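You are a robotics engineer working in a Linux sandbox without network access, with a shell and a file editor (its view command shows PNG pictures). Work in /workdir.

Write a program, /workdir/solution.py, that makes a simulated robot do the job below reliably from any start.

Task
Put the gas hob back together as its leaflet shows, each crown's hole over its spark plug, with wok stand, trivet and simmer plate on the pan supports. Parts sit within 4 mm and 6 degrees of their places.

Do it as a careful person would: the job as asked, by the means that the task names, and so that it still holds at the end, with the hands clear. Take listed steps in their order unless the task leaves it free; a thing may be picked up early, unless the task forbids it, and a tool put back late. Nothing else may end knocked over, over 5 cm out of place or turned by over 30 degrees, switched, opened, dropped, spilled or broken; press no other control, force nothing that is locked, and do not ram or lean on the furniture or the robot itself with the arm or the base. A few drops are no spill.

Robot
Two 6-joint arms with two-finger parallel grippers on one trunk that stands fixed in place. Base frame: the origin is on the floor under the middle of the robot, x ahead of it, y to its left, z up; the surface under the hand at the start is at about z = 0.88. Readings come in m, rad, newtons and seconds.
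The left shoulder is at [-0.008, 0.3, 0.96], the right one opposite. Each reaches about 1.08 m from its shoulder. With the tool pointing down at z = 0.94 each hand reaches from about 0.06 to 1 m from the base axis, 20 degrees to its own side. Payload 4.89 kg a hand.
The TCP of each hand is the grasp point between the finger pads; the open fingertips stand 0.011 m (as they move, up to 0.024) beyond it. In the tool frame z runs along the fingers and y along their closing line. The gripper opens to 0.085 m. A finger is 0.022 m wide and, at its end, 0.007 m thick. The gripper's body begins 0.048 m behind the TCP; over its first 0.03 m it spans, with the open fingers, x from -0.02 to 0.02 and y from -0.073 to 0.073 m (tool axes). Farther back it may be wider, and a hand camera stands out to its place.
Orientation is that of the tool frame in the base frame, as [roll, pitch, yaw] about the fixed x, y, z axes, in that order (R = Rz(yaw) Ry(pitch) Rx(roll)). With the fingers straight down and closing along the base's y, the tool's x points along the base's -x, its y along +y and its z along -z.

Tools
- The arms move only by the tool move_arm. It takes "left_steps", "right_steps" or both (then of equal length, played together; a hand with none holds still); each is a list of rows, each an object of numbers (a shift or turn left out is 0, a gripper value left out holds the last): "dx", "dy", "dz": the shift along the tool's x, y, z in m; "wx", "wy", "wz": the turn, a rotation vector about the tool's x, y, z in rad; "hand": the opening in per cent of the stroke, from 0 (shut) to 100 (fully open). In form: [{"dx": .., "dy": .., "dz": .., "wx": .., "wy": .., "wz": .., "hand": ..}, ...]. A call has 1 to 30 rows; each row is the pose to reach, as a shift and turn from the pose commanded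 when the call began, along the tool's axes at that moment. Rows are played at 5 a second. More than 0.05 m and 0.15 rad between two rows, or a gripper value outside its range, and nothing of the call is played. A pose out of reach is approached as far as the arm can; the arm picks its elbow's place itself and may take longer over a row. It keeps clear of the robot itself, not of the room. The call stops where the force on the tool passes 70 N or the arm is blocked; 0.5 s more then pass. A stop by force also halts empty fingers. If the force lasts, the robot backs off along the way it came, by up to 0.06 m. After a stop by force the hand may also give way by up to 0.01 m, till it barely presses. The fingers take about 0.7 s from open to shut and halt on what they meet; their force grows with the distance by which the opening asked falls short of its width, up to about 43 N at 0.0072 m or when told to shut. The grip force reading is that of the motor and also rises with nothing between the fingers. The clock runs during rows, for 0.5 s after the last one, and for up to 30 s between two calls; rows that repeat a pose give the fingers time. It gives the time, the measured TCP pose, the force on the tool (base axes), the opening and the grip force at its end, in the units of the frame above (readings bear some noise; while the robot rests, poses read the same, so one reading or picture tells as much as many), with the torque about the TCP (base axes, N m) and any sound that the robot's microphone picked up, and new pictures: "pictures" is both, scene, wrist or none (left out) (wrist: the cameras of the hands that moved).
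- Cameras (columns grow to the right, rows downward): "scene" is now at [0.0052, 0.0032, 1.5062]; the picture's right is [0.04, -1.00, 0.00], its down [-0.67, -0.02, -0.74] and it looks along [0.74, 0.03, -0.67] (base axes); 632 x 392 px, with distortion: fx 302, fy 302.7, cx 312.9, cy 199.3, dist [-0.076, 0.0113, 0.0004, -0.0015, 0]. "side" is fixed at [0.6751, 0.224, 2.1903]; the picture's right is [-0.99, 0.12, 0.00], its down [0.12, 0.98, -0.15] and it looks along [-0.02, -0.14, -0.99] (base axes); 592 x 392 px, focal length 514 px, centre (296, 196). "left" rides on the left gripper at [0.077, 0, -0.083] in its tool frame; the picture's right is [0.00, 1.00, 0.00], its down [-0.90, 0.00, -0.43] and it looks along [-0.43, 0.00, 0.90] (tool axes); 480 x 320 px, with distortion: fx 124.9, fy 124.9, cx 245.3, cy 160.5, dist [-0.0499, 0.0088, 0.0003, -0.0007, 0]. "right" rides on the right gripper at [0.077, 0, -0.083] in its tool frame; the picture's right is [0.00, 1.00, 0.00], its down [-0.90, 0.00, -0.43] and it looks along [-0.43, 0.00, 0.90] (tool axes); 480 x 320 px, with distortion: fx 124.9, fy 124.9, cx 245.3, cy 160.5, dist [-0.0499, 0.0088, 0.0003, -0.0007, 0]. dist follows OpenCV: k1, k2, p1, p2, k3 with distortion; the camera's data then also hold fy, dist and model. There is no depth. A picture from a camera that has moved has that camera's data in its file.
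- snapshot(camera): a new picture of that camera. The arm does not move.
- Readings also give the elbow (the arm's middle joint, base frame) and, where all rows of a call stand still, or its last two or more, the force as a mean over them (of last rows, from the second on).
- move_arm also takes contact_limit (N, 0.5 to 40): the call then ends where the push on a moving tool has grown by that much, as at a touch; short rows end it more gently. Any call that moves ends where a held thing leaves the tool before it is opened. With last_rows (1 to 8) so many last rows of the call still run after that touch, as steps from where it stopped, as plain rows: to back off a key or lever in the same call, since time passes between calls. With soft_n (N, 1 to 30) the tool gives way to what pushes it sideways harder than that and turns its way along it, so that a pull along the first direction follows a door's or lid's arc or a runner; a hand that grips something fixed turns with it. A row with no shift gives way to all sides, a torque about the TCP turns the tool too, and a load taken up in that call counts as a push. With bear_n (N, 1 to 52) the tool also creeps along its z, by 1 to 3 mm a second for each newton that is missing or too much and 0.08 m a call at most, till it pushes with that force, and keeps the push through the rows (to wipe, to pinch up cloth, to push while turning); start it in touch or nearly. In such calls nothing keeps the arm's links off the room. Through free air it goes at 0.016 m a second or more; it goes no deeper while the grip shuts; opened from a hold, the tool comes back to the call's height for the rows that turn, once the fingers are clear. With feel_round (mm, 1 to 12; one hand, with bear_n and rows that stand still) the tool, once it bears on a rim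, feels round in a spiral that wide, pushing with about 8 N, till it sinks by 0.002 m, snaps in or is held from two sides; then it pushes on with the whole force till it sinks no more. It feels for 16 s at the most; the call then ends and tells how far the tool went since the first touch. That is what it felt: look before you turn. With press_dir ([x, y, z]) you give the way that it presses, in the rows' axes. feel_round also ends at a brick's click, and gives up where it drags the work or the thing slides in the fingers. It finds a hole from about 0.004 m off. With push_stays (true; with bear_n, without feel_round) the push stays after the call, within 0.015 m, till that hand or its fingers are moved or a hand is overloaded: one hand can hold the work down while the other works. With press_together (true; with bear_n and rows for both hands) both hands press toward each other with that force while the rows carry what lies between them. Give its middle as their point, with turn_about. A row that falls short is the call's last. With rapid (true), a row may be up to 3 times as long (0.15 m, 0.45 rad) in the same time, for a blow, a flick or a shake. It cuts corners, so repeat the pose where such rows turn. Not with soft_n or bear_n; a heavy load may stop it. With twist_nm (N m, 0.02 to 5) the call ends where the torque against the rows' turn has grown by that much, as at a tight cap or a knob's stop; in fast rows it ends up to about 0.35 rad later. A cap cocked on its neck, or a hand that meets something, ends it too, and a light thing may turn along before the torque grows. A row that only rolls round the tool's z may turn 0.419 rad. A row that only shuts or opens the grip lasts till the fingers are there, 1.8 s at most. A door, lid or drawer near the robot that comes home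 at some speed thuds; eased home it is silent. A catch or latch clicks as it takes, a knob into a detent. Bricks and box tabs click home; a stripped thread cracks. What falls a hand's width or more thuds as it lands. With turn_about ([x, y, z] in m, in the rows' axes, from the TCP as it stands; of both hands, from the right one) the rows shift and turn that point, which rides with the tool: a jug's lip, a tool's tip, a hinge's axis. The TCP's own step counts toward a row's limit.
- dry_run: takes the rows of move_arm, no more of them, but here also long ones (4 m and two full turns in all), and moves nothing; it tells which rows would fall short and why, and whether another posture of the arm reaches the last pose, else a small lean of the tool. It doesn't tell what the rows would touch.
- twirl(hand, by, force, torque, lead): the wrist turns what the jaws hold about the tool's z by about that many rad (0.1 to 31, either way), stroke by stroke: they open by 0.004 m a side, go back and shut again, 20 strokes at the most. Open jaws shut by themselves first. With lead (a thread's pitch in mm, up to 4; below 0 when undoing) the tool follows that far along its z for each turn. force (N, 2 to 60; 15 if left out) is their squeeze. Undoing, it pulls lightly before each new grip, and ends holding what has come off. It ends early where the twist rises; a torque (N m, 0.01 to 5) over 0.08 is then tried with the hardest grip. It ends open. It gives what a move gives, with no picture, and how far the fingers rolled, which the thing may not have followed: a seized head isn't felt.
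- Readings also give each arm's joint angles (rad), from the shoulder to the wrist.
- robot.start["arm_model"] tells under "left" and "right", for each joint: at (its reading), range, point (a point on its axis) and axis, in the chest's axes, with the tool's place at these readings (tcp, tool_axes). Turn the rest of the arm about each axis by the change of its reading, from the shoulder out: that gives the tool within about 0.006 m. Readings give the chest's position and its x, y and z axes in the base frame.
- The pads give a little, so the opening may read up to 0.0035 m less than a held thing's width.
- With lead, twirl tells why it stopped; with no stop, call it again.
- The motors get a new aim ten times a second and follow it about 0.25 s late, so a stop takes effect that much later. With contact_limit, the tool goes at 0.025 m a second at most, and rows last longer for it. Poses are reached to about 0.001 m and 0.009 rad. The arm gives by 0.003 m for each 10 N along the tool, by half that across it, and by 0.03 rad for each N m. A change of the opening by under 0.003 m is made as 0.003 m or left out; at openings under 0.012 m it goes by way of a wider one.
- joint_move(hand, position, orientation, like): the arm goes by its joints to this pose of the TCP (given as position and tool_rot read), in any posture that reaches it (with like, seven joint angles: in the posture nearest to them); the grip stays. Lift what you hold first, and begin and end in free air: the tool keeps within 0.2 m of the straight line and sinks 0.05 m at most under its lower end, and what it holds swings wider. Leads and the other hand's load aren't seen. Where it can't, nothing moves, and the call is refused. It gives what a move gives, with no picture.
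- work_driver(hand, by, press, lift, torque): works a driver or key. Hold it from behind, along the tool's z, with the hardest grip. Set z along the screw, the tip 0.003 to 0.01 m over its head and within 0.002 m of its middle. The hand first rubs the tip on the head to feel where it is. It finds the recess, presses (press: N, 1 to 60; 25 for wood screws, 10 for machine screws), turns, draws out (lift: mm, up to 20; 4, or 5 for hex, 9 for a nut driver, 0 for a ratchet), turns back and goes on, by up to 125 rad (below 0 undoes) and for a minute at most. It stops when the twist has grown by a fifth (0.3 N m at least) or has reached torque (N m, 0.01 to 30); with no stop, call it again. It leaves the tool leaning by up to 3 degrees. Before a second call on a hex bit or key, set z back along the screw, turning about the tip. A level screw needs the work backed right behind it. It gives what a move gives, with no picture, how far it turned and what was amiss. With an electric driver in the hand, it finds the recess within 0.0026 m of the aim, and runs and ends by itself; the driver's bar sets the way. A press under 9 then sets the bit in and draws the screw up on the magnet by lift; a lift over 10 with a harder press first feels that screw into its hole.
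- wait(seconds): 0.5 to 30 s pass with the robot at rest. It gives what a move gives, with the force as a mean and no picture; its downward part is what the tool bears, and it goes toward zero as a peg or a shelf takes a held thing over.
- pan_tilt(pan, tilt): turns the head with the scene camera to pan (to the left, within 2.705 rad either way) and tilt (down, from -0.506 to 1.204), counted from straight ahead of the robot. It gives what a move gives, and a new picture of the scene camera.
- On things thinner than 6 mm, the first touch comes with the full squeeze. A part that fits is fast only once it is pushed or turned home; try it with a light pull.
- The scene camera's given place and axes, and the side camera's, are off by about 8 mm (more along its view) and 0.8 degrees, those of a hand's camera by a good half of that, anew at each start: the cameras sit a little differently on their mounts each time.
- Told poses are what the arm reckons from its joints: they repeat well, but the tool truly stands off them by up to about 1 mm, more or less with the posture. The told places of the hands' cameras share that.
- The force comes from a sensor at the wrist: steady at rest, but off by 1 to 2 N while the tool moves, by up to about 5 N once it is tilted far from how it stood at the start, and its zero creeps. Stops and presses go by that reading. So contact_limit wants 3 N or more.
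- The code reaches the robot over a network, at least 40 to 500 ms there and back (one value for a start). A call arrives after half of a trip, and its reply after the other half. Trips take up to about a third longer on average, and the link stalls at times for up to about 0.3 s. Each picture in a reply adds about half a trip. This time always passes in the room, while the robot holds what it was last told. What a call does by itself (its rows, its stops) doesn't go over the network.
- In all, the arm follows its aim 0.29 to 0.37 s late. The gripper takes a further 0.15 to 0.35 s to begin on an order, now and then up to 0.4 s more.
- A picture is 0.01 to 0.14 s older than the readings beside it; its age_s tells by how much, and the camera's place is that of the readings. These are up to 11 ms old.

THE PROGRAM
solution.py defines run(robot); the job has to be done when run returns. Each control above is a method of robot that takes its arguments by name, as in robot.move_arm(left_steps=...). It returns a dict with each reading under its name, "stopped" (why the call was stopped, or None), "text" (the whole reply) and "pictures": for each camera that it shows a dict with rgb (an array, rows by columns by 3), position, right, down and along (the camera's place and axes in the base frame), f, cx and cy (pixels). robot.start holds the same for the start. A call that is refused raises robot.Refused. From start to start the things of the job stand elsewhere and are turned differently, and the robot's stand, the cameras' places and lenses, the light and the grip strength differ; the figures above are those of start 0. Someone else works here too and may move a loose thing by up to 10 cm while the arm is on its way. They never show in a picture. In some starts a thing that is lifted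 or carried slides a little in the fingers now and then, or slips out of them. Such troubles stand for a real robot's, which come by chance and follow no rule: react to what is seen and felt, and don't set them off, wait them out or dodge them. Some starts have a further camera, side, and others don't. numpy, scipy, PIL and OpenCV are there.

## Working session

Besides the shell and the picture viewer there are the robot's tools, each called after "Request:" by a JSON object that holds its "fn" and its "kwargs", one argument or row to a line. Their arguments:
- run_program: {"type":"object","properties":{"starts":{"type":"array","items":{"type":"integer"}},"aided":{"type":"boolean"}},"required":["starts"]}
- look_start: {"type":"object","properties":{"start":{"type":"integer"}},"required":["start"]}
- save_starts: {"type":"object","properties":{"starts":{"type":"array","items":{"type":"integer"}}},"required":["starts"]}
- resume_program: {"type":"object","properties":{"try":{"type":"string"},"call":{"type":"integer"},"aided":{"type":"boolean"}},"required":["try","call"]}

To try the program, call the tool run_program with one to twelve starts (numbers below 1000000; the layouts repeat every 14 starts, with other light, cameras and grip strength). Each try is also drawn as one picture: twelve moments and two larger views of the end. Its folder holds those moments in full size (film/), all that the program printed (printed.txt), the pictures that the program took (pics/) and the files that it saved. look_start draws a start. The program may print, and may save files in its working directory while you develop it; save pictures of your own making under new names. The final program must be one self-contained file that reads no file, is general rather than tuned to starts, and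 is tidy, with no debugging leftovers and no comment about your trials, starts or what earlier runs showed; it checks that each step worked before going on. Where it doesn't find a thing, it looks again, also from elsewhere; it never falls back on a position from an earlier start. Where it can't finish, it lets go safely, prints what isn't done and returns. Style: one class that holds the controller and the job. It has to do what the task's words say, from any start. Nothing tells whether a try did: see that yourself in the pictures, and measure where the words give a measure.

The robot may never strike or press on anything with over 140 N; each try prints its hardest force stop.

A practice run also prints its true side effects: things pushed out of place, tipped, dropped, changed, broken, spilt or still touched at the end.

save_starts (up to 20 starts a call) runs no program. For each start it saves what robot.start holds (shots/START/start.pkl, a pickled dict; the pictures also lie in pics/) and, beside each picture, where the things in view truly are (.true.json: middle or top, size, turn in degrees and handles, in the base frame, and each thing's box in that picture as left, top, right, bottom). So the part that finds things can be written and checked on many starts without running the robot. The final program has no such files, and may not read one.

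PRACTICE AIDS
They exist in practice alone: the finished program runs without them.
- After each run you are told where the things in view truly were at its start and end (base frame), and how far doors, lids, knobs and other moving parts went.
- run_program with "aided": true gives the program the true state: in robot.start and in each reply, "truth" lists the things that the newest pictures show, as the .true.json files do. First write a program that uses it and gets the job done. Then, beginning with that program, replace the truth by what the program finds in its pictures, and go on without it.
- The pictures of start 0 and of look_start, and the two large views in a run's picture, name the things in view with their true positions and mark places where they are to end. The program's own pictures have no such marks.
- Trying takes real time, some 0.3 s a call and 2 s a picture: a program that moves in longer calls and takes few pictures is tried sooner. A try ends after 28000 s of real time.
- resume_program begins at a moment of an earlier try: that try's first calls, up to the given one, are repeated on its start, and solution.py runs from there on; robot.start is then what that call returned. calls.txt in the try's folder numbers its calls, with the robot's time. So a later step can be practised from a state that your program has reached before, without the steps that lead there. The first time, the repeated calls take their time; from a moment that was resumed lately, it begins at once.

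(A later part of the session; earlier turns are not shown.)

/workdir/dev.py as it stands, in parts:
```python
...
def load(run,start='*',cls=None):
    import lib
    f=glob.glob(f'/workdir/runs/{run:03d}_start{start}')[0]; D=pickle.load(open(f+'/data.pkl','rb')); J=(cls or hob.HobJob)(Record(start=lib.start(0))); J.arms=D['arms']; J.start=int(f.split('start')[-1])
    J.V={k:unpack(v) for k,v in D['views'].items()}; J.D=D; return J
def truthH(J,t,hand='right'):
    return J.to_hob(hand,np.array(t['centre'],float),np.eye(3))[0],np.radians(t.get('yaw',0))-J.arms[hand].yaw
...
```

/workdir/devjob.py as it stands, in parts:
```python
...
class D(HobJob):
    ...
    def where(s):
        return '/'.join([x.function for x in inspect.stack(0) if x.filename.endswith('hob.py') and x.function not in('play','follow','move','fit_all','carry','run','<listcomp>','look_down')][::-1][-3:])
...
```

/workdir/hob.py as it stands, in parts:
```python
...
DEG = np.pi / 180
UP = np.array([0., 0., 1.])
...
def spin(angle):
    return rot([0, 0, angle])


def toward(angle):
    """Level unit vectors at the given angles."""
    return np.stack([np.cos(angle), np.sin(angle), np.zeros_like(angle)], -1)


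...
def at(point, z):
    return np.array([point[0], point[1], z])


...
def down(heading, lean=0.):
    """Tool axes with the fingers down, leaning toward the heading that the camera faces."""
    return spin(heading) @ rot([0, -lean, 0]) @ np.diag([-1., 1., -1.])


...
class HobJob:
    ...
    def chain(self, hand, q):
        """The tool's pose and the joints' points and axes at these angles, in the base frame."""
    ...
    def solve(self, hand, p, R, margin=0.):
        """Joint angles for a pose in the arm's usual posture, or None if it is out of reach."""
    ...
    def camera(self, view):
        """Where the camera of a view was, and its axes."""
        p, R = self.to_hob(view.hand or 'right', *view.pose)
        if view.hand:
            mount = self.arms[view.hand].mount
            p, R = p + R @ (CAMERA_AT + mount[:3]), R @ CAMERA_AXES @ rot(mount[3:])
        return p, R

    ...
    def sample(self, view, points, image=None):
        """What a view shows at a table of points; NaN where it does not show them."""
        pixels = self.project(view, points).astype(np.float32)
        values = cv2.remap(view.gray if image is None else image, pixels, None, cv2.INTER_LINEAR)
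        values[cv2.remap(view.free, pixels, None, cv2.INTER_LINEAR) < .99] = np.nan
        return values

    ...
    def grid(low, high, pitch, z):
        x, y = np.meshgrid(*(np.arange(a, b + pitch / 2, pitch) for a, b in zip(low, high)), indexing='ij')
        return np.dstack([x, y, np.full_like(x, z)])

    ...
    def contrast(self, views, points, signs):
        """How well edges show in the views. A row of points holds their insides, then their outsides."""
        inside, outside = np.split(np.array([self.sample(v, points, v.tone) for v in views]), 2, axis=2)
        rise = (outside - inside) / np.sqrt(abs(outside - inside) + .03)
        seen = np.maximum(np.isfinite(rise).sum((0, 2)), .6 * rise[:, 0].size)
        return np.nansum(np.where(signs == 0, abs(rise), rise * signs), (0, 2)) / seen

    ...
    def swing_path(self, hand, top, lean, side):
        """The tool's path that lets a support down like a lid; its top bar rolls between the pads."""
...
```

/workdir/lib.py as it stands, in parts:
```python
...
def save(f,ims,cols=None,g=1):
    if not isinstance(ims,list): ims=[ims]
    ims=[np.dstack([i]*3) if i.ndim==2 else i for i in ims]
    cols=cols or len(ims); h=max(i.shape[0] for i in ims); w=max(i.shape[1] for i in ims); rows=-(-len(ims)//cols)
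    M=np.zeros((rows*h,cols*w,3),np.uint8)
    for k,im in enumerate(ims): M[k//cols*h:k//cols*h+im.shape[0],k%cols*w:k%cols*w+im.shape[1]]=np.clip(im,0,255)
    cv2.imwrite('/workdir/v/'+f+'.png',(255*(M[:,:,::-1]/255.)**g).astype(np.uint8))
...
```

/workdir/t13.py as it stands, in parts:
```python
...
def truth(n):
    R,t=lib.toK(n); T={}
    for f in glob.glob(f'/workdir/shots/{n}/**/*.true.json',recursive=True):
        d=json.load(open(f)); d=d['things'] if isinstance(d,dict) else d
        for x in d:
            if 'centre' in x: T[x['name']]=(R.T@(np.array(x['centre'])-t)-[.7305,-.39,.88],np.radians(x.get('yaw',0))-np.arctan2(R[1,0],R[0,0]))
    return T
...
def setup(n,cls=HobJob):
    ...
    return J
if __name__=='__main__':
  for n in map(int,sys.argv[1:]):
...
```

View /workdir/v/a.png

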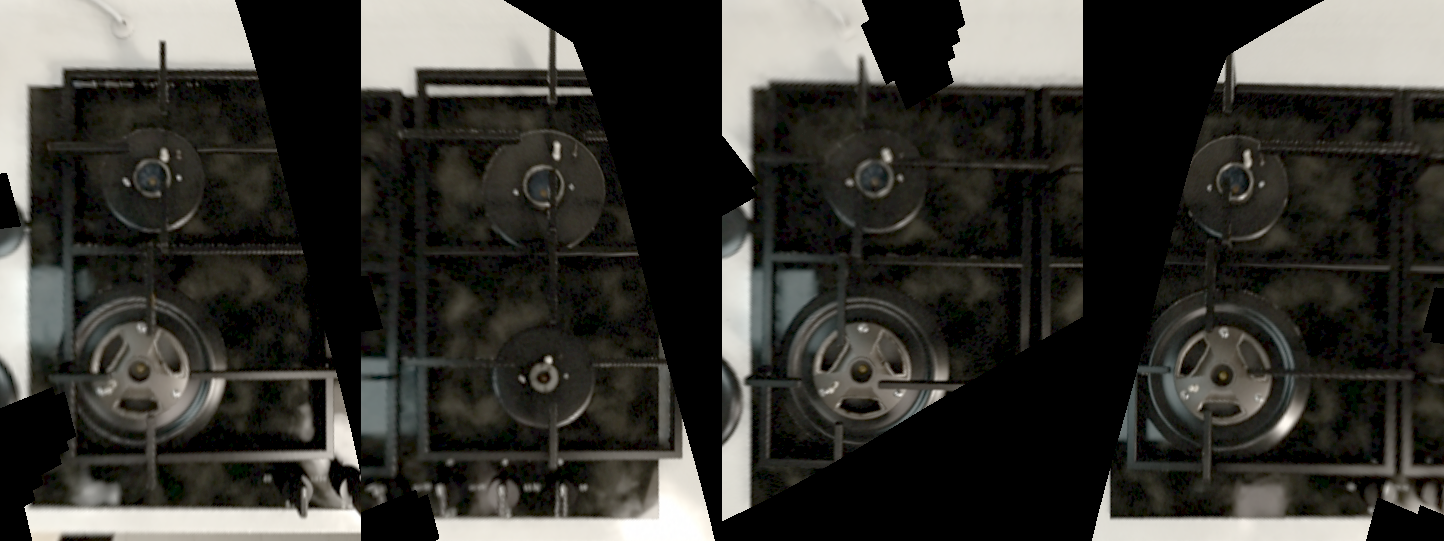

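```bash
cd /workdir && cat > t15.py <<'E'
from dev import *
J=load(37,0); ims=[]
for name in('left pan support','right pan support'):
  for z in(.0205,.046):
    L=[]
    for k,v in J.V.items():
        if k.endswith('support ') and name in k:
            c,a=truthH(J,v.truth[name]); a+=np.pi/2
            g=J.grid((-.23,-.17),(.23,.17),.001,z)@spin(a).T+at(c,0)+[0,0,c[2]-(.0287 if 'left' in name else .0267)]
            l=J.sample(v,g,np.log(v.gray+6)); gx,gy=np.gradient(cv2.GaussianBlur(l,(0,0),.7))
            L.append(np.minimum(.12,np.maximum(abs(cv2.blur(gx,(15,1))),abs(cv2.blur(gy,(1,15))))))
    ims.append((np.nan_to_num(np.nanmean(L,0))*2500)[::-1,::-1])
save('a',ims,4,1)
E
python t15.py 2>&1 | tail -3
```

```text
/workdir/t15.py:12: RuntimeWarning: Mean of empty slice
  ims.append((np.nan_to_num(np.nanmean(L,0))*2500)[::-1,::-1])
```

View /workdir/v/a.png

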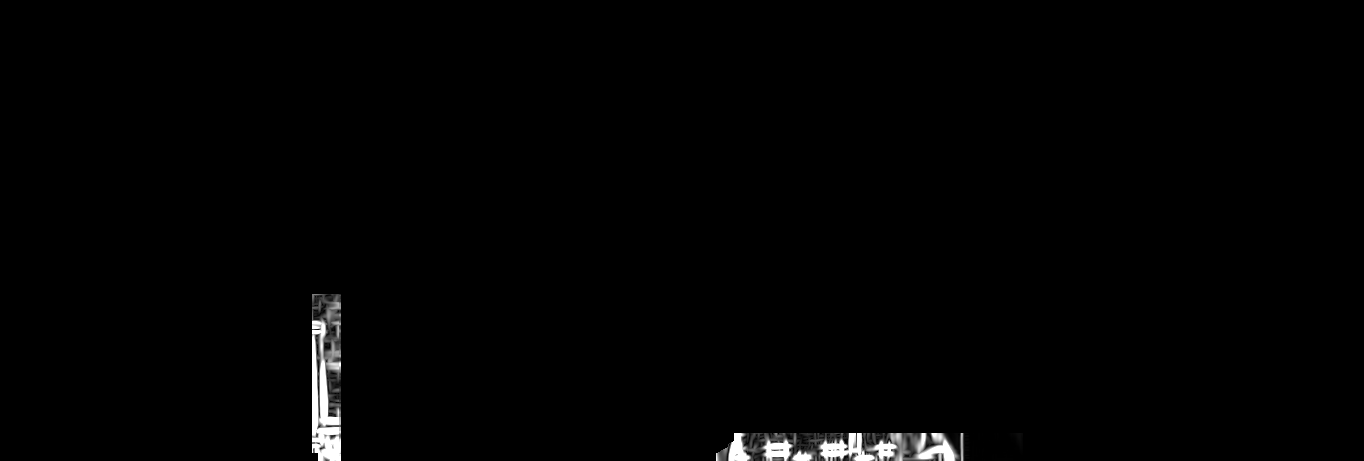

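```bash
cd /workdir && sed -i 's/cv2.blur(gx,(15,1))/cv2.GaussianBlur(gx,(15,1),5)/; s/cv2.blur(gy,(1,15))/cv2.GaussianBlur(gy,(1,15),5)/' t15.py && python t15.py 2>&1 | tail -1
```

```text
  ims.append((np.nan_to_num(np.nanmean(L,0))*2500)[::-1,::-1])
```

View /workdir/v/a.png

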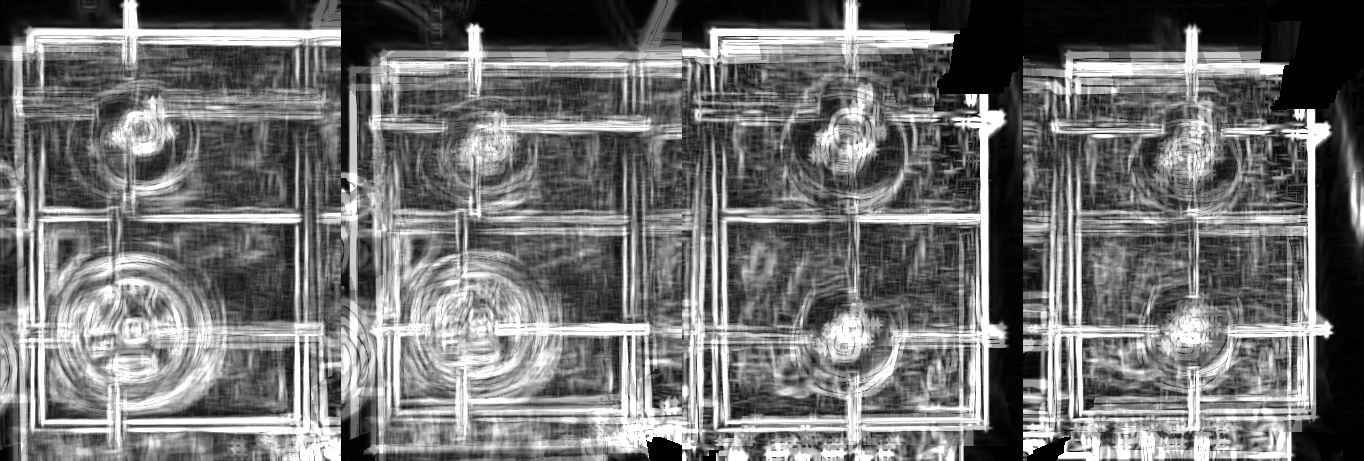

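```bash
cd /workdir && cat > t16.py <<'E'
from dev import *
import time
def bars(crossings):
    "rows: middle x,y ; along x? ; half length; half width; z low, z high"
    B=[((x,0),1,.12,.0048,.011,.0205) for x in (-.196,.0155,.196)]+[((0,y),0,.18,.0048,.011,.0205) for y in(-.134,.134)]
    for x,y in crossings:
        B+=[((x,(y+s*.045+s*.125)/2),1,(.125-s*y-.045)/2,.0035,.038,.046) for s in(1,-1)]
        B+=[((x+s*.065,y),0,.022,.0035,.038,.046) for s in(1,-1)]
    E=[]
    for mid,ax,hl,hw,z0,z1 in B:
        along,across=np.eye(3)[ax],np.eye(3)[1-ax]
        n=max(1,int(round(hl/.03)))
        for run in np.linspace(-hl,hl,6*n).reshape(n,6):
            for side in(1,-1):
                E.append((at(mid,0)+np.outer(run,along)+side*hw*across,side*across,z0,z1))
    return [np.array(e) for e in zip(*E)]
def score(J,views,M,trials,gap=.0012):
    pts,out,z0,z1=M; tot=0; cnt=0
    Rs=Rotation.from_euler('z',trials[:,2:]).as_matrix()
    for v in views:
        eye=J.camera(v)[0]-at(trials.mean(0),0)
        near=((eye-pts[:,0])*out).sum(1)>0
        P=pts+np.where(near,z0,z1)[:,None,None]*UP
        P=np.stack([P-gap*out[:,None],P+gap*out[:,None]]).reshape(-1,3)
        W=P@Rs.transpose(0,2,1)+(trials*[1,1,0])[:,None]
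        s=J.sample(v,W,v.log).reshape(len(trials),2,-1,6)
        d=abs((s[:,1]-s[:,0]).mean(2)); d=d/(d+.15)
        tot=tot+np.nansum(d,1); cnt=cnt+np.isfinite(d).sum(1)
    return tot/np.maximum(cnt,1)
def fit(J,views,M,guess):
    tr=np.array(list(product(np.arange(-.03,.031,.002),np.arange(-.03,.031,.002),np.arange(-4,4.1,1)*DEG)))+guess
    s=score(J,views,M,tr); best=tr[s.argmax()]; far=np.hypot(*(tr-best)[:,:2].T)>.005
    steps=np.array(list(product((0,-1,1),repeat=3)))
    for size in np.repeat([.001,.0004],3):
        t=best+size*steps*[1,1,6]; s2=score(J,views,M,t); best=t[s2.argmax()]
    return s2.max(),s[far].max(),np.median(s),best
if __name__=='__main__':
  J=load(37,0)
  for name,C in(('left pan support',((.105,.036),(-.099,.047))),('right pan support',((.099,0),(-.1,0)))):
    M=bars(C); Vs=[v for k,v in J.V.items() if k.endswith('support ') and name in k]
    for v in Vs: v.log=np.log(cv2.GaussianBlur(v.gray,(0,0),.5)+6)
    for views in [[v] for v in Vs]+[Vs[i:i+2] for i in range(0,len(Vs),2)]:
        t=views[0].truth[name]; c=np.array(t['centre'])-[.7305,-.39,.88]; a=np.radians(t['yaw']+90); t0=time.time()
        s,s2,m,b=fit(J,views,M,np.r_[c[:2]+[.011,-.007],.02]); print(name[:5],len(views),f'{s:.2f} {s2:.2f} {m:.2f}',(b[:2]-c[:2])*1e3,round((b[2]-a)/DEG,1),round(time.time()-t0,1))
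E
python t16.py
```

```text
left  1 0.51 0.48 0.32 [-0.6  4. ] -1.2 1.3
left  1 0.52 0.46 0.30 [0.4 1.6] -0.5 0.6
left  1 0.46 0.43 0.28 [-5.4  0.4] -0.7 0.5
left  1 0.44 0.42 0.28 [-5.  1.] -0.9 0.9
left  1 0.45 0.44 0.27 [-7.6  1. ] -0.9 0.5
left  1 0.44 0.42 0.27 [-5.4  1.4] -0.5 0.5
left  1 0.49 0.46 0.29 [0.6 0.6] -1.0 0.5
left  1 0.45 0.44 0.28 [-4.  -0.4] -1.2 0.5
left  2 0.49 0.46 0.31 [0.  1.6] -0.5 1.3
left  2 0.44 0.43 0.28 [-5.4  0.4] -0.7 1.7
left  2 0.42 0.41 0.27 [-5.6 10.4] -0.2 1.4
left  2 0.46 0.44 0.29 [0.4 0.6] -0.9 1.2
right 1 0.54 0.50 0.31 [0.6 0.6] -0.4 0.8
right 1 0.47 0.45 0.29 [-0.6 -1.6] -0.2 0.6
right 1 0.46 0.45 0.26 [-5.   5.4] 2.6 0.6
right 1 0.44 0.43 0.26 [8.4 4. ] 0.6 0.7
right 2 0.50 0.47 0.30 [0.8 0.4] -0.4 1.0
right 2 0.42 0.42 0.26 [9. 5.] 0.1 1.1
```

```bash
cd /workdir && cat > t16.py <<'E'
from dev import *
import time
def model(crossings,X=.196,Y=.134):
    L=[]
    def line(a,b,n,out): L.extend((p,out) for p in np.linspace(a,b,n))
    for s in(1,-1):
        line((s*(X+.0048),-.13,.0205),(s*(X+.0048),.13,.0205),14,(s,0,0)); line((s*(X-.0048),-.12,.011),(s*(X-.0048),.12,.011),14,(-s,0,0))
        line((-.19,s*(Y+.0048),.0205),(.19,s*(Y+.0048),.0205),18,(0,s,0)); line((-.18,s*(Y-.0048),.011),(.18,s*(Y-.0048),.011),18,(0,-s,0))
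        x,y=crossings[0]
        line((X,y+s*.0035,.025),(X,y+s*.0035,.043),6,(0,s,0)); line((X,y+s*.0035,.043),(X-.02,y+s*.0035,.043),6,(0,s,0))
        for (x,y),t in product(crossings,(1,-1)):
            line((x+s*.0035,t*Y,.025),(x+s*.0035,t*Y,.043),4,(s,0,0)); line((x+s*.0035,t*Y,.043),(x+s*.0035,t*(Y-.02),.043),4,(s,0,0))
    p,o=np.array(L).transpose(1,0,2); return np.vstack([p-.0015*o,p+.0015*o])
def score(J,views,M,trials):
    Rs=Rotation.from_euler('z',trials[:,2:]).as_matrix()
    return J.contrast(views,M@Rs.transpose(0,2,1)+(trials*[1,1,0])[:,None],np.ones(len(M)//2))
def fit(J,views,M,guess):
    tr=np.array(list(product(np.arange(-.03,.031,.002),np.arange(-.03,.031,.002),np.arange(-4,4.1,1)*DEG)))+guess
    s=score(J,views,M,tr); best=tr[s.argmax()]; far=np.hypot(*(tr-best)[:,:2].T)>.005
    steps=np.array(list(product((0,-1,1),repeat=3)))
    for size in np.repeat([.001,.0004],3):
        t=best+size*steps*[1,1,6]; s2=score(J,views,M,t); best=t[s2.argmax()]
    return s2.max(),s[far].max(),np.median(s),best
if __name__=='__main__':
  J=load(37,0)
  for name,C in(('left pan support',((.105,.036),(-.099,.047))),('right pan support',((.099,0),(-.1,0)))):
    M=model(C); Vs=[v for k,v in J.V.items() if k.endswith('support ') and name in k]
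    for views in [[v] for v in Vs]+[Vs[i:i+2] for i in range(0,len(Vs),2)]:
        t=views[0].truth[name]; c=np.array(t['centre'])-[.7305,-.39,.88]; a=np.radians(t['yaw']+90); t0=time.time()
        s,s2,m,b=fit(J,views,M,np.r_[c[:2]+[.011,-.007],.02]); print(name[:5],len(views),f'{s:.3f} {s2:.3f} {m:.3f}',(b[:2]-c[:2])*1e3,round((b[2]-a)/DEG,1),round(time.time()-t0,1))
E
python t16.py
```

```text
left  1 0.221 0.192 -0.003 [ 8. -7.] 2.0 0.7
left  1 0.260 0.240 -0.004 [ 8.  -5.4] 1.6 0.4
left  1 0.165 0.141 0.001 [7. 4.] -1.5 0.3
left  1 0.096 0.075 0.001 [-2.6  5.4] -2.0 0.3
left  1 0.141 0.128 0.002 [-2.6 10. ] 0.9 0.3
left  1 0.127 0.095 0.003 [-2.6  5. ] -1.9 0.3
left  1 0.150 0.139 0.000 [ 7.  -6.6] 1.8 0.3
left  1 0.148 0.116 0.000 [-1.6  5.6] -1.9 0.3
left  2 0.234 0.198 -0.004 [ 7.4 -6. ] 1.8 0.5
left  2 0.116 0.107 0.001 [-2.   5.6] -2.1 0.5
left  2 0.127 0.096 0.002 [-3.   5.4] -1.9 0.6
left  2 0.138 0.118 0.000 [-1.8  7.6] -2.4 0.6
right 1 0.238 0.205 -0.004 [0.6 0.4] -0.6 0.3
right 1 0.245 0.227 -0.003 [1.4 0.6] -0.6 0.3
right 1 0.218 0.187 -0.005 [5.  2.4] -1.0 0.3
right 1 0.217 0.198 -0.003 [-9.4  3. ] -0.9 0.3
right 2 0.239 0.203 -0.003 [1.  0.4] -0.6 0.6
right 2 0.197 0.173 -0.004 [1.  2.4] -0.9 0.6
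```

```bash
cd /workdir
grep -n "simmer" runs/037_start0/log.txt | cut -c1-200; awk '/CARRY simmer/{f=1} f&&/take|put|release/{print} /check simmer/{f=0}' runs/037_start0/log.txt | cut -c1-170; cat > t15.py <<'E'
from dev import *
J=load(37,0); ims=[]; P=J.parts['simmer plate']
for k,v in J.V.items():
    if 'simmer' in k and 'look_at' in k:
        c,y=truthH(J,v.truth['simmer plate'],v.hand); a=y-134*DEG; z=.05 if 'check' in k else 0
        s,p,an=J.fit(P,[v],at(c-.012*toward(a),z)); print(k,round(s,2),p*1e3,an/DEG,'truth',c*1e3,a/DEG,'centre in part frame',(c-p)@spin(an)*1e3, v.truth['simmer plate']['size'])
        g=J.grid((-.08,-.08),(.13,.08),.0005,.019)@spin(an).T+p
        im=np.nan_to_num(J.sample(v,g,v.rgb)).astype(np.uint8).transpose(1,0,2).copy()
        for r in(50,60,70,100,110,120): im[150:170,int((r+80)*2)]=255,0,0
        ims.append(im)
save('a',ims,3,.7)
E
python t15.py
```

```text
116:290 ## CARRY simmer plate (-379.5 493.2 0.0) | (-366.5 493.0 10.0) y133 t0
131:325 ## check simmer plate 0.29 (3.0 -3.2) -0.07 | (118.5 -156.0 60.0) y-89 t1
299 ## take right cost 0.24 lean 0.00 seen (-378.5 493.2 0.0) 358.50 to (123.6 -162.0 51.0) 137.50 | (-366.5 493.0 10.0) y133 t0
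300 r take (-295.8 490.9 34.7) dz-0.3 w64.5 F(-0 0 1) (-366.5 493.0 10.0) y133 t0 
301 r take/touch (-295.7 490.7 32.7) dz-0.1 w64.5 F(-0 -0 0) (-366.5 493.0 10.0) y133 t0 
304 r take/grip (-295.9 490.6 33.2) dz0.4 w54.9 F(-1 -1 1) (-371.5 493.0 10.0) y133 t0 
306 r take (-296.1 491.7 53.1) dz-0.1 w54.9 F(-0 0 -2) (-371.5 494.0 30.0) y133 t0 
310 r put/travel (-106.8 179.2 135.3) dz-0.1 w54.9 F(-1 0 -3) (-72.5 246.0 112.0) y17 t0 
315 r put/travel (64.9 -103.9 112.8) dz-1.4 w54.9 F(-1 1 -2) (119.5 -155.0 90.0) y-89 t0 
316 r put (64.8 -104.8 98.8) dz0.6 w54.9 F(0 0 -2) (119.5 -156.0 76.0) y-89 t0 
319 r put/touch (64.0 -104.7 83.9) dz7.7 w54.9 F(-0 -0 -2) (118.5 -156.0 61.0) y-89 t0 TOUCH
321 r put/release/grip (64.0 -104.6 84.0) dz0.1 w64.5 F(-0 -0 -0) (118.5 -156.0 60.0) y-89 t1 
323 r put/release (64.0 -104.7 109.0) dz0.1 w64.5 F(-0 0 0) (118.5 -156.0 60.0) y-89 t1 
035 simmer plate approach/locate/look_at 0.24 [-378.4921  493.1596    0.    ] 358.5 truth [-364.9947  492.4097    9.6807] -1.1932981525757778 centre in part frame [13.5124 -0.3963  9.6807] [0.158, 0.158, 0.02]
038 simmer plate check/look_at 0.26 [ 126.5616 -165.4364   50.    ] 135.9270422048692 truth [ 117.813  -158.2228   59.6807] -223.19329815257575 centre in part frame [11.303   0.9027  9.6807] [0.158, 0.158, 0.02]
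```

```bash
cd /workdir && grep -n "lower_support\|leaning\|expected\|shift_support" runs/037_start0/log.txt | cut -c1-175 | head -40; grep "check" runs/035_start0/log.txt | grep "##" | cut -c1-150
```

```text
16:44 r lower_support/travel (0.2 120.3 239.8) dz-0.2 w40.5 F(-1 2 -1) (300.5 110.0 197.0) y-89 t104 
17:47 r lower_support/look (139.7 75.3 349.0) dz-1.0 w40.5 F(0 1 -1) (300.5 110.0 197.0) y-89 t104 
18:48 r lower_support/look (200.1 74.8 400.8) dz0.8 w40.5 F(-0 2 -2) (300.5 110.0 197.0) y-89 t104 
19:48 ## leaning 0.64 (337.5 109.2 390.1) 14.69 | (300.5 110.0 197.0) y-89 t104
20:50 r lower_support (290.4 61.1 395.0) dz-1.0 w40.5 F(-1 2 -2) (300.5 110.0 197.0) y-89 t104 
21:53 r lower_support/touch (329.4 64.0 391.8) dz0.7 w40.5 F(-0 2 -2) (300.5 110.0 197.0) y-89 t104 
22:56 r lower_support/grip (329.5 64.2 390.1) dz-1.0 w10.8 F(-1 3 -2) (301.5 110.0 197.0) y-88 t104 
23:60 r lower_support (-24.5 61.1 322.1) dz-3.1 w13.2 F(-1 0 -8) (106.5 102.0 177.0) y-90 t52 
24:65 r lower_support (-160.8 56.3 44.3) dz-5.6 w9.9 F(-3 -0 -7) (35.5 100.0 43.0) y-89 t4  SHORT
25:68 r lower_support/touch (-160.7 58.9 30.2) dz20.2 w9.6 F(-4 -1 -5) (35.5 101.0 36.0) y-90 t2 TOUCH
26:70 r lower_support/grip (-159.9 60.1 30.5) dz0.3 w22.5 F(-0 1 -0) (34.5 101.0 32.0) y-90 t1 
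27:72 r lower_support/rise (-159.7 60.0 99.3) dz-0.7 w22.5 F(0 0 -0) (34.5 101.0 32.0) y-90 t1 
28:72 ## expected (39.8 109.2 16.0) | (34.5 101.0 32.0) y-90 t1
32:84 r shift_support/travel (51.7 106.4 84.3) dz0.7 w36.3 F(0 0 0) (34.5 101.0 32.0) y-90 t1 
33:87 r shift_support/touch (51.5 105.7 33.1) dz-0.5 w36.3 F(1 -0 0) (34.5 101.0 32.0) y-90 t1 
34:90 r shift_support/grip (51.2 105.7 33.1) dz-0.5 w8.7 F(-0 0 0) (34.5 101.0 32.0) y-90 t1 
35:92 r shift_support (51.9 106.3 45.7) dz0.1 w8.7 F(0 -0 -14) (35.5 102.0 45.0) y-90 t1 
36:95 r shift_support (41.7 131.4 45.5) dz-0.1 w8.7 F(-0 0 -13) (25.5 127.0 44.0) y-91 t1 
37:97 r shift_support (41.3 131.1 31.2) dz0.6 w8.7 F(1 -0 -12) (24.5 127.0 30.0) y-91 t1 
38:100 r shift_support/grip (41.7 131.2 30.8) dz0.2 w30.3 F(0 -0 -0) (24.5 127.0 29.0) y-91 t0 
39:101 r shift_support/rise (41.3 131.0 100.4) dz0.4 w30.3 F(1 -0 -0) (24.5 127.0 29.0) y-91 t0 
43:113 r lower_support/travel (0.9 -161.6 241.1) dz1.1 w39.9 F(-0 1 -1) (300.5 -169.0 198.0) y-91 t104 
44:116 r lower_support/look (139.2 -138.0 350.3) dz0.3 w39.9 F(-0 2 -1) (300.5 -169.0 198.0) y-91 t104 
45:117 r lower_support/look (200.3 -138.9 400.3) dz0.3 w39.9 F(0 2 -1) (300.5 -169.0 198.0) y-91 t104 
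46:117 ## leaning 0.81 (333.7 -172.8 391.6) 13.82 | (300.5 -169.0 198.0) y-91 t104
47:119 r lower_support (285.9 -144.2 396.7) dz-0.7 w39.9 F(-0 2 -2) (300.5 -169.0 198.0) y-91 t104 
48:122 r lower_support/touch (325.9 -147.8 393.5) dz0.9 w39.9 F(0 1 -1) (300.5 -169.0 198.0) y-91 t104 
49:126 r lower_support/grip (326.0 -148.5 392.4) dz-0.2 w10.8 F(-2 0 -4) (300.5 -170.0 198.0) y-92 t104 
50:130 r lower_support (-25.1 -147.4 321.3) dz-2.3 w13.2 F(-1 2 -7) (109.5 -165.0 177.0) y-88 t52 
51:135 r lower_support (-157.9 -145.9 46.4) dz-3.5 w10.5 F(-2 -0 -7) (39.5 -168.0 42.0) y-90 t4 
52:138 r lower_support/touch (-157.9 -147.5 30.3) dz20.3 w9.9 F(0 0 -3) (39.5 -169.0 34.0) y-90 t2 TOUCH
53:142 r lower_support/grip (-158.8 -147.9 29.6) dz-0.7 w22.5 F(-1 0 2) (38.5 -169.0 29.0) y-90 t1 
54:143 r lower_support/rise (-159.4 -147.5 98.9) dz-1.1 w22.5 F(0 1 0) (38.5 -169.0 29.0) y-90 t1 
55:143 ## expected (41.9 -172.8 16.0) | (38.5 -169.0 29.0) y-90 t1
59:153 r shift_support/travel (34.8 -169.8 112.8) dz0.2 w35.7 F(-0 1 0) (38.5 -169.0 29.0) y-90 t1 
60:156 r shift_support/touch (34.9 -168.6 63.1) dz0.5 w35.7 F(-1 -0 0) (38.5 -169.0 29.0) y-90 t1 
61:158 r shift_support/grip (34.7 -169.2 63.3) dz0.7 w6.9 F(-0 -2 0) (38.5 -168.0 29.0) y-90 t1 
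62:160 r shift_support (34.7 -168.6 75.1) dz0.5 w6.9 F(0 0 -14) (38.5 -167.0 41.0) y-90 t1 
63:162 r shift_support (19.7 -162.3 74.2) dz-0.4 w6.9 F(1 0 -15) (23.5 -161.0 40.0) y-90 t1 
64:165 r shift_support (19.2 -162.4 61.6) dz2.0 w6.9 F(-0 -1 -6) (22.5 -161.0 27.0) y-90 t1 
102 ## check wok crown 0.44 (0.5 -0.3) -1.15 | (-74.5 163.0 24.0) y-88 t0
249 ## check large crown 0.44 (0.5 -1.5) 3.57 | (124.5 -163.0 20.0) y-18 t0
303 ## check small crown 0.60 (-0.5 1.2) -1.83 | (-76.5 -161.0 17.0) y-17 t0
377 ## check medium crown 0.42 (0.3 0.0) 0.07 | (125.5 151.0 20.0) y-28 t0
427 ## check medium cap 0.16 (-6.5 -5.7) 2.86 | (124.5 150.0 30.0) y-91 t0
458 ## check wok ring 0.12 (-1.8 -1.2) 0.00 | (-74.5 164.0 36.0) y-89 t0
490 ## check wok cap 0.40 (0.2 0.5) -5.16 | (-74.5 164.0 36.0) y-90 t3
526 ## check small cap 0.12 (2.0 -0.8) -1.72 | (-77.5 -162.0 28.0) y-90 t0
```

```bash
cd /workdir && cat > t14.py <<'E'
from t13 import *
for n in (0,1,3,2,9):
    J=setup(n); out=[]
    for S in J.supports:
        for hand in HANDS:
            ok=[]
            for handle in(-.06,-.045,-.03,-.015,0,.024):
                for side in(-1,1):
                    points,turns=J.swing_path(hand,np.array([.335,S.goal[1]+handle-.01,.39]),14*DEG,side)
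                    Q=[J.solve(hand,p,R,.1) for p,R in zip(points[::5],turns[::5])]
                    if all(q is not None for q in Q): ok.append(f'{handle*1e3:.0f}{"+-"[side<0]}')
            out.append(f'{S.name[0]}/{hand[0]}:'+','.join(ok))
    print(n,' | '.join(out))
    s=[]
    for hd in(-120,-105,-90,-75,-60):
        R=spin((hd+90)*DEG)@rot([-65*DEG,0,0])@down(0); p=at(LARGE,.0285)+.0435*toward(hd*DEG)-R@[0,.0025,.1017]-[0,0,.03]
        q=J.solve('right',p,R,.1)
        s.append(f'{hd}:'+('-' if q is None else ' '.join(f'{z:.2f}' for z in J.chain('right',q)[2][3:,2]-.88)))
    print('   lay',' | '.join(s))
E
python t14.py
```

```text
0 l/r:-60-,-60+,-45-,-45+,-30-,-30+,-15-,-15+,0-,0+,24-,24+ | l/l: | r/r:-60-,-60+,-45-,-45+,-30-,-30+,-15-,-15+,0-,0+,24-,24+ | r/l:
   lay -120:- | -105:0.19 0.19 0.10 | -90:0.15 0.15 0.10 | -75:0.10 0.10 0.10 | -60:0.07 0.07 0.10
1 l/r:-60-,-60+,-45-,-45+,-30-,-30+,-15-,-15+,0-,0+,24-,24+ | l/l: | r/r:-60-,-60+,-45-,-45+,-30-,-30+,-15-,-15+,0-,0+,24-,24+ | r/l:
   lay -120:- | -105:0.20 0.20 0.10 | -90:0.16 0.16 0.10 | -75:0.11 0.11 0.10 | -60:0.07 0.07 0.10
3 l/r:-60-,-60+,-45-,-45+,-30-,-30+,-15-,-15+,0-,0+,24-,24+ | l/l: | r/r:-60-,-60+,-45-,-45+,-30-,-30+,-15-,-15+,0-,0+,24-,24+ | r/l:
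   lay -120:- | -105:- | -90:0.17 0.17 0.10 | -75:0.12 0.12 0.10 | -60:0.08 0.08 0.10
2 l/r:-60-,-60+,-45-,-45+,-30-,-30+,-15-,-15+ | l/l: | r/r:-60-,-60+,-45-,-45+,-30-,-30+,-15-,-15+,0-,0+,24-,24+ | r/l:
   lay -120:- | -105:- | -90:0.18 0.18 0.10 | -75:0.13 0.13 0.10 | -60:0.09 0.09 0.10
9 l/r:-60-,-60+,-45-,-45+,-30-,-30+,-15-,-15+,0-,0+,24-,24+ | l/l: | r/r:-60-,-60+,-45-,-45+,-30-,-30+,-15-,-15+,0-,0+,24-,24+ | r/l:
   lay -120:0.22 0.22 0.10 | -105:0.20 0.20 0.10 | -90:0.16 0.16 0.10 | -75:0.11 0.11 0.10 | -60:0.07 0.07 0.10
```

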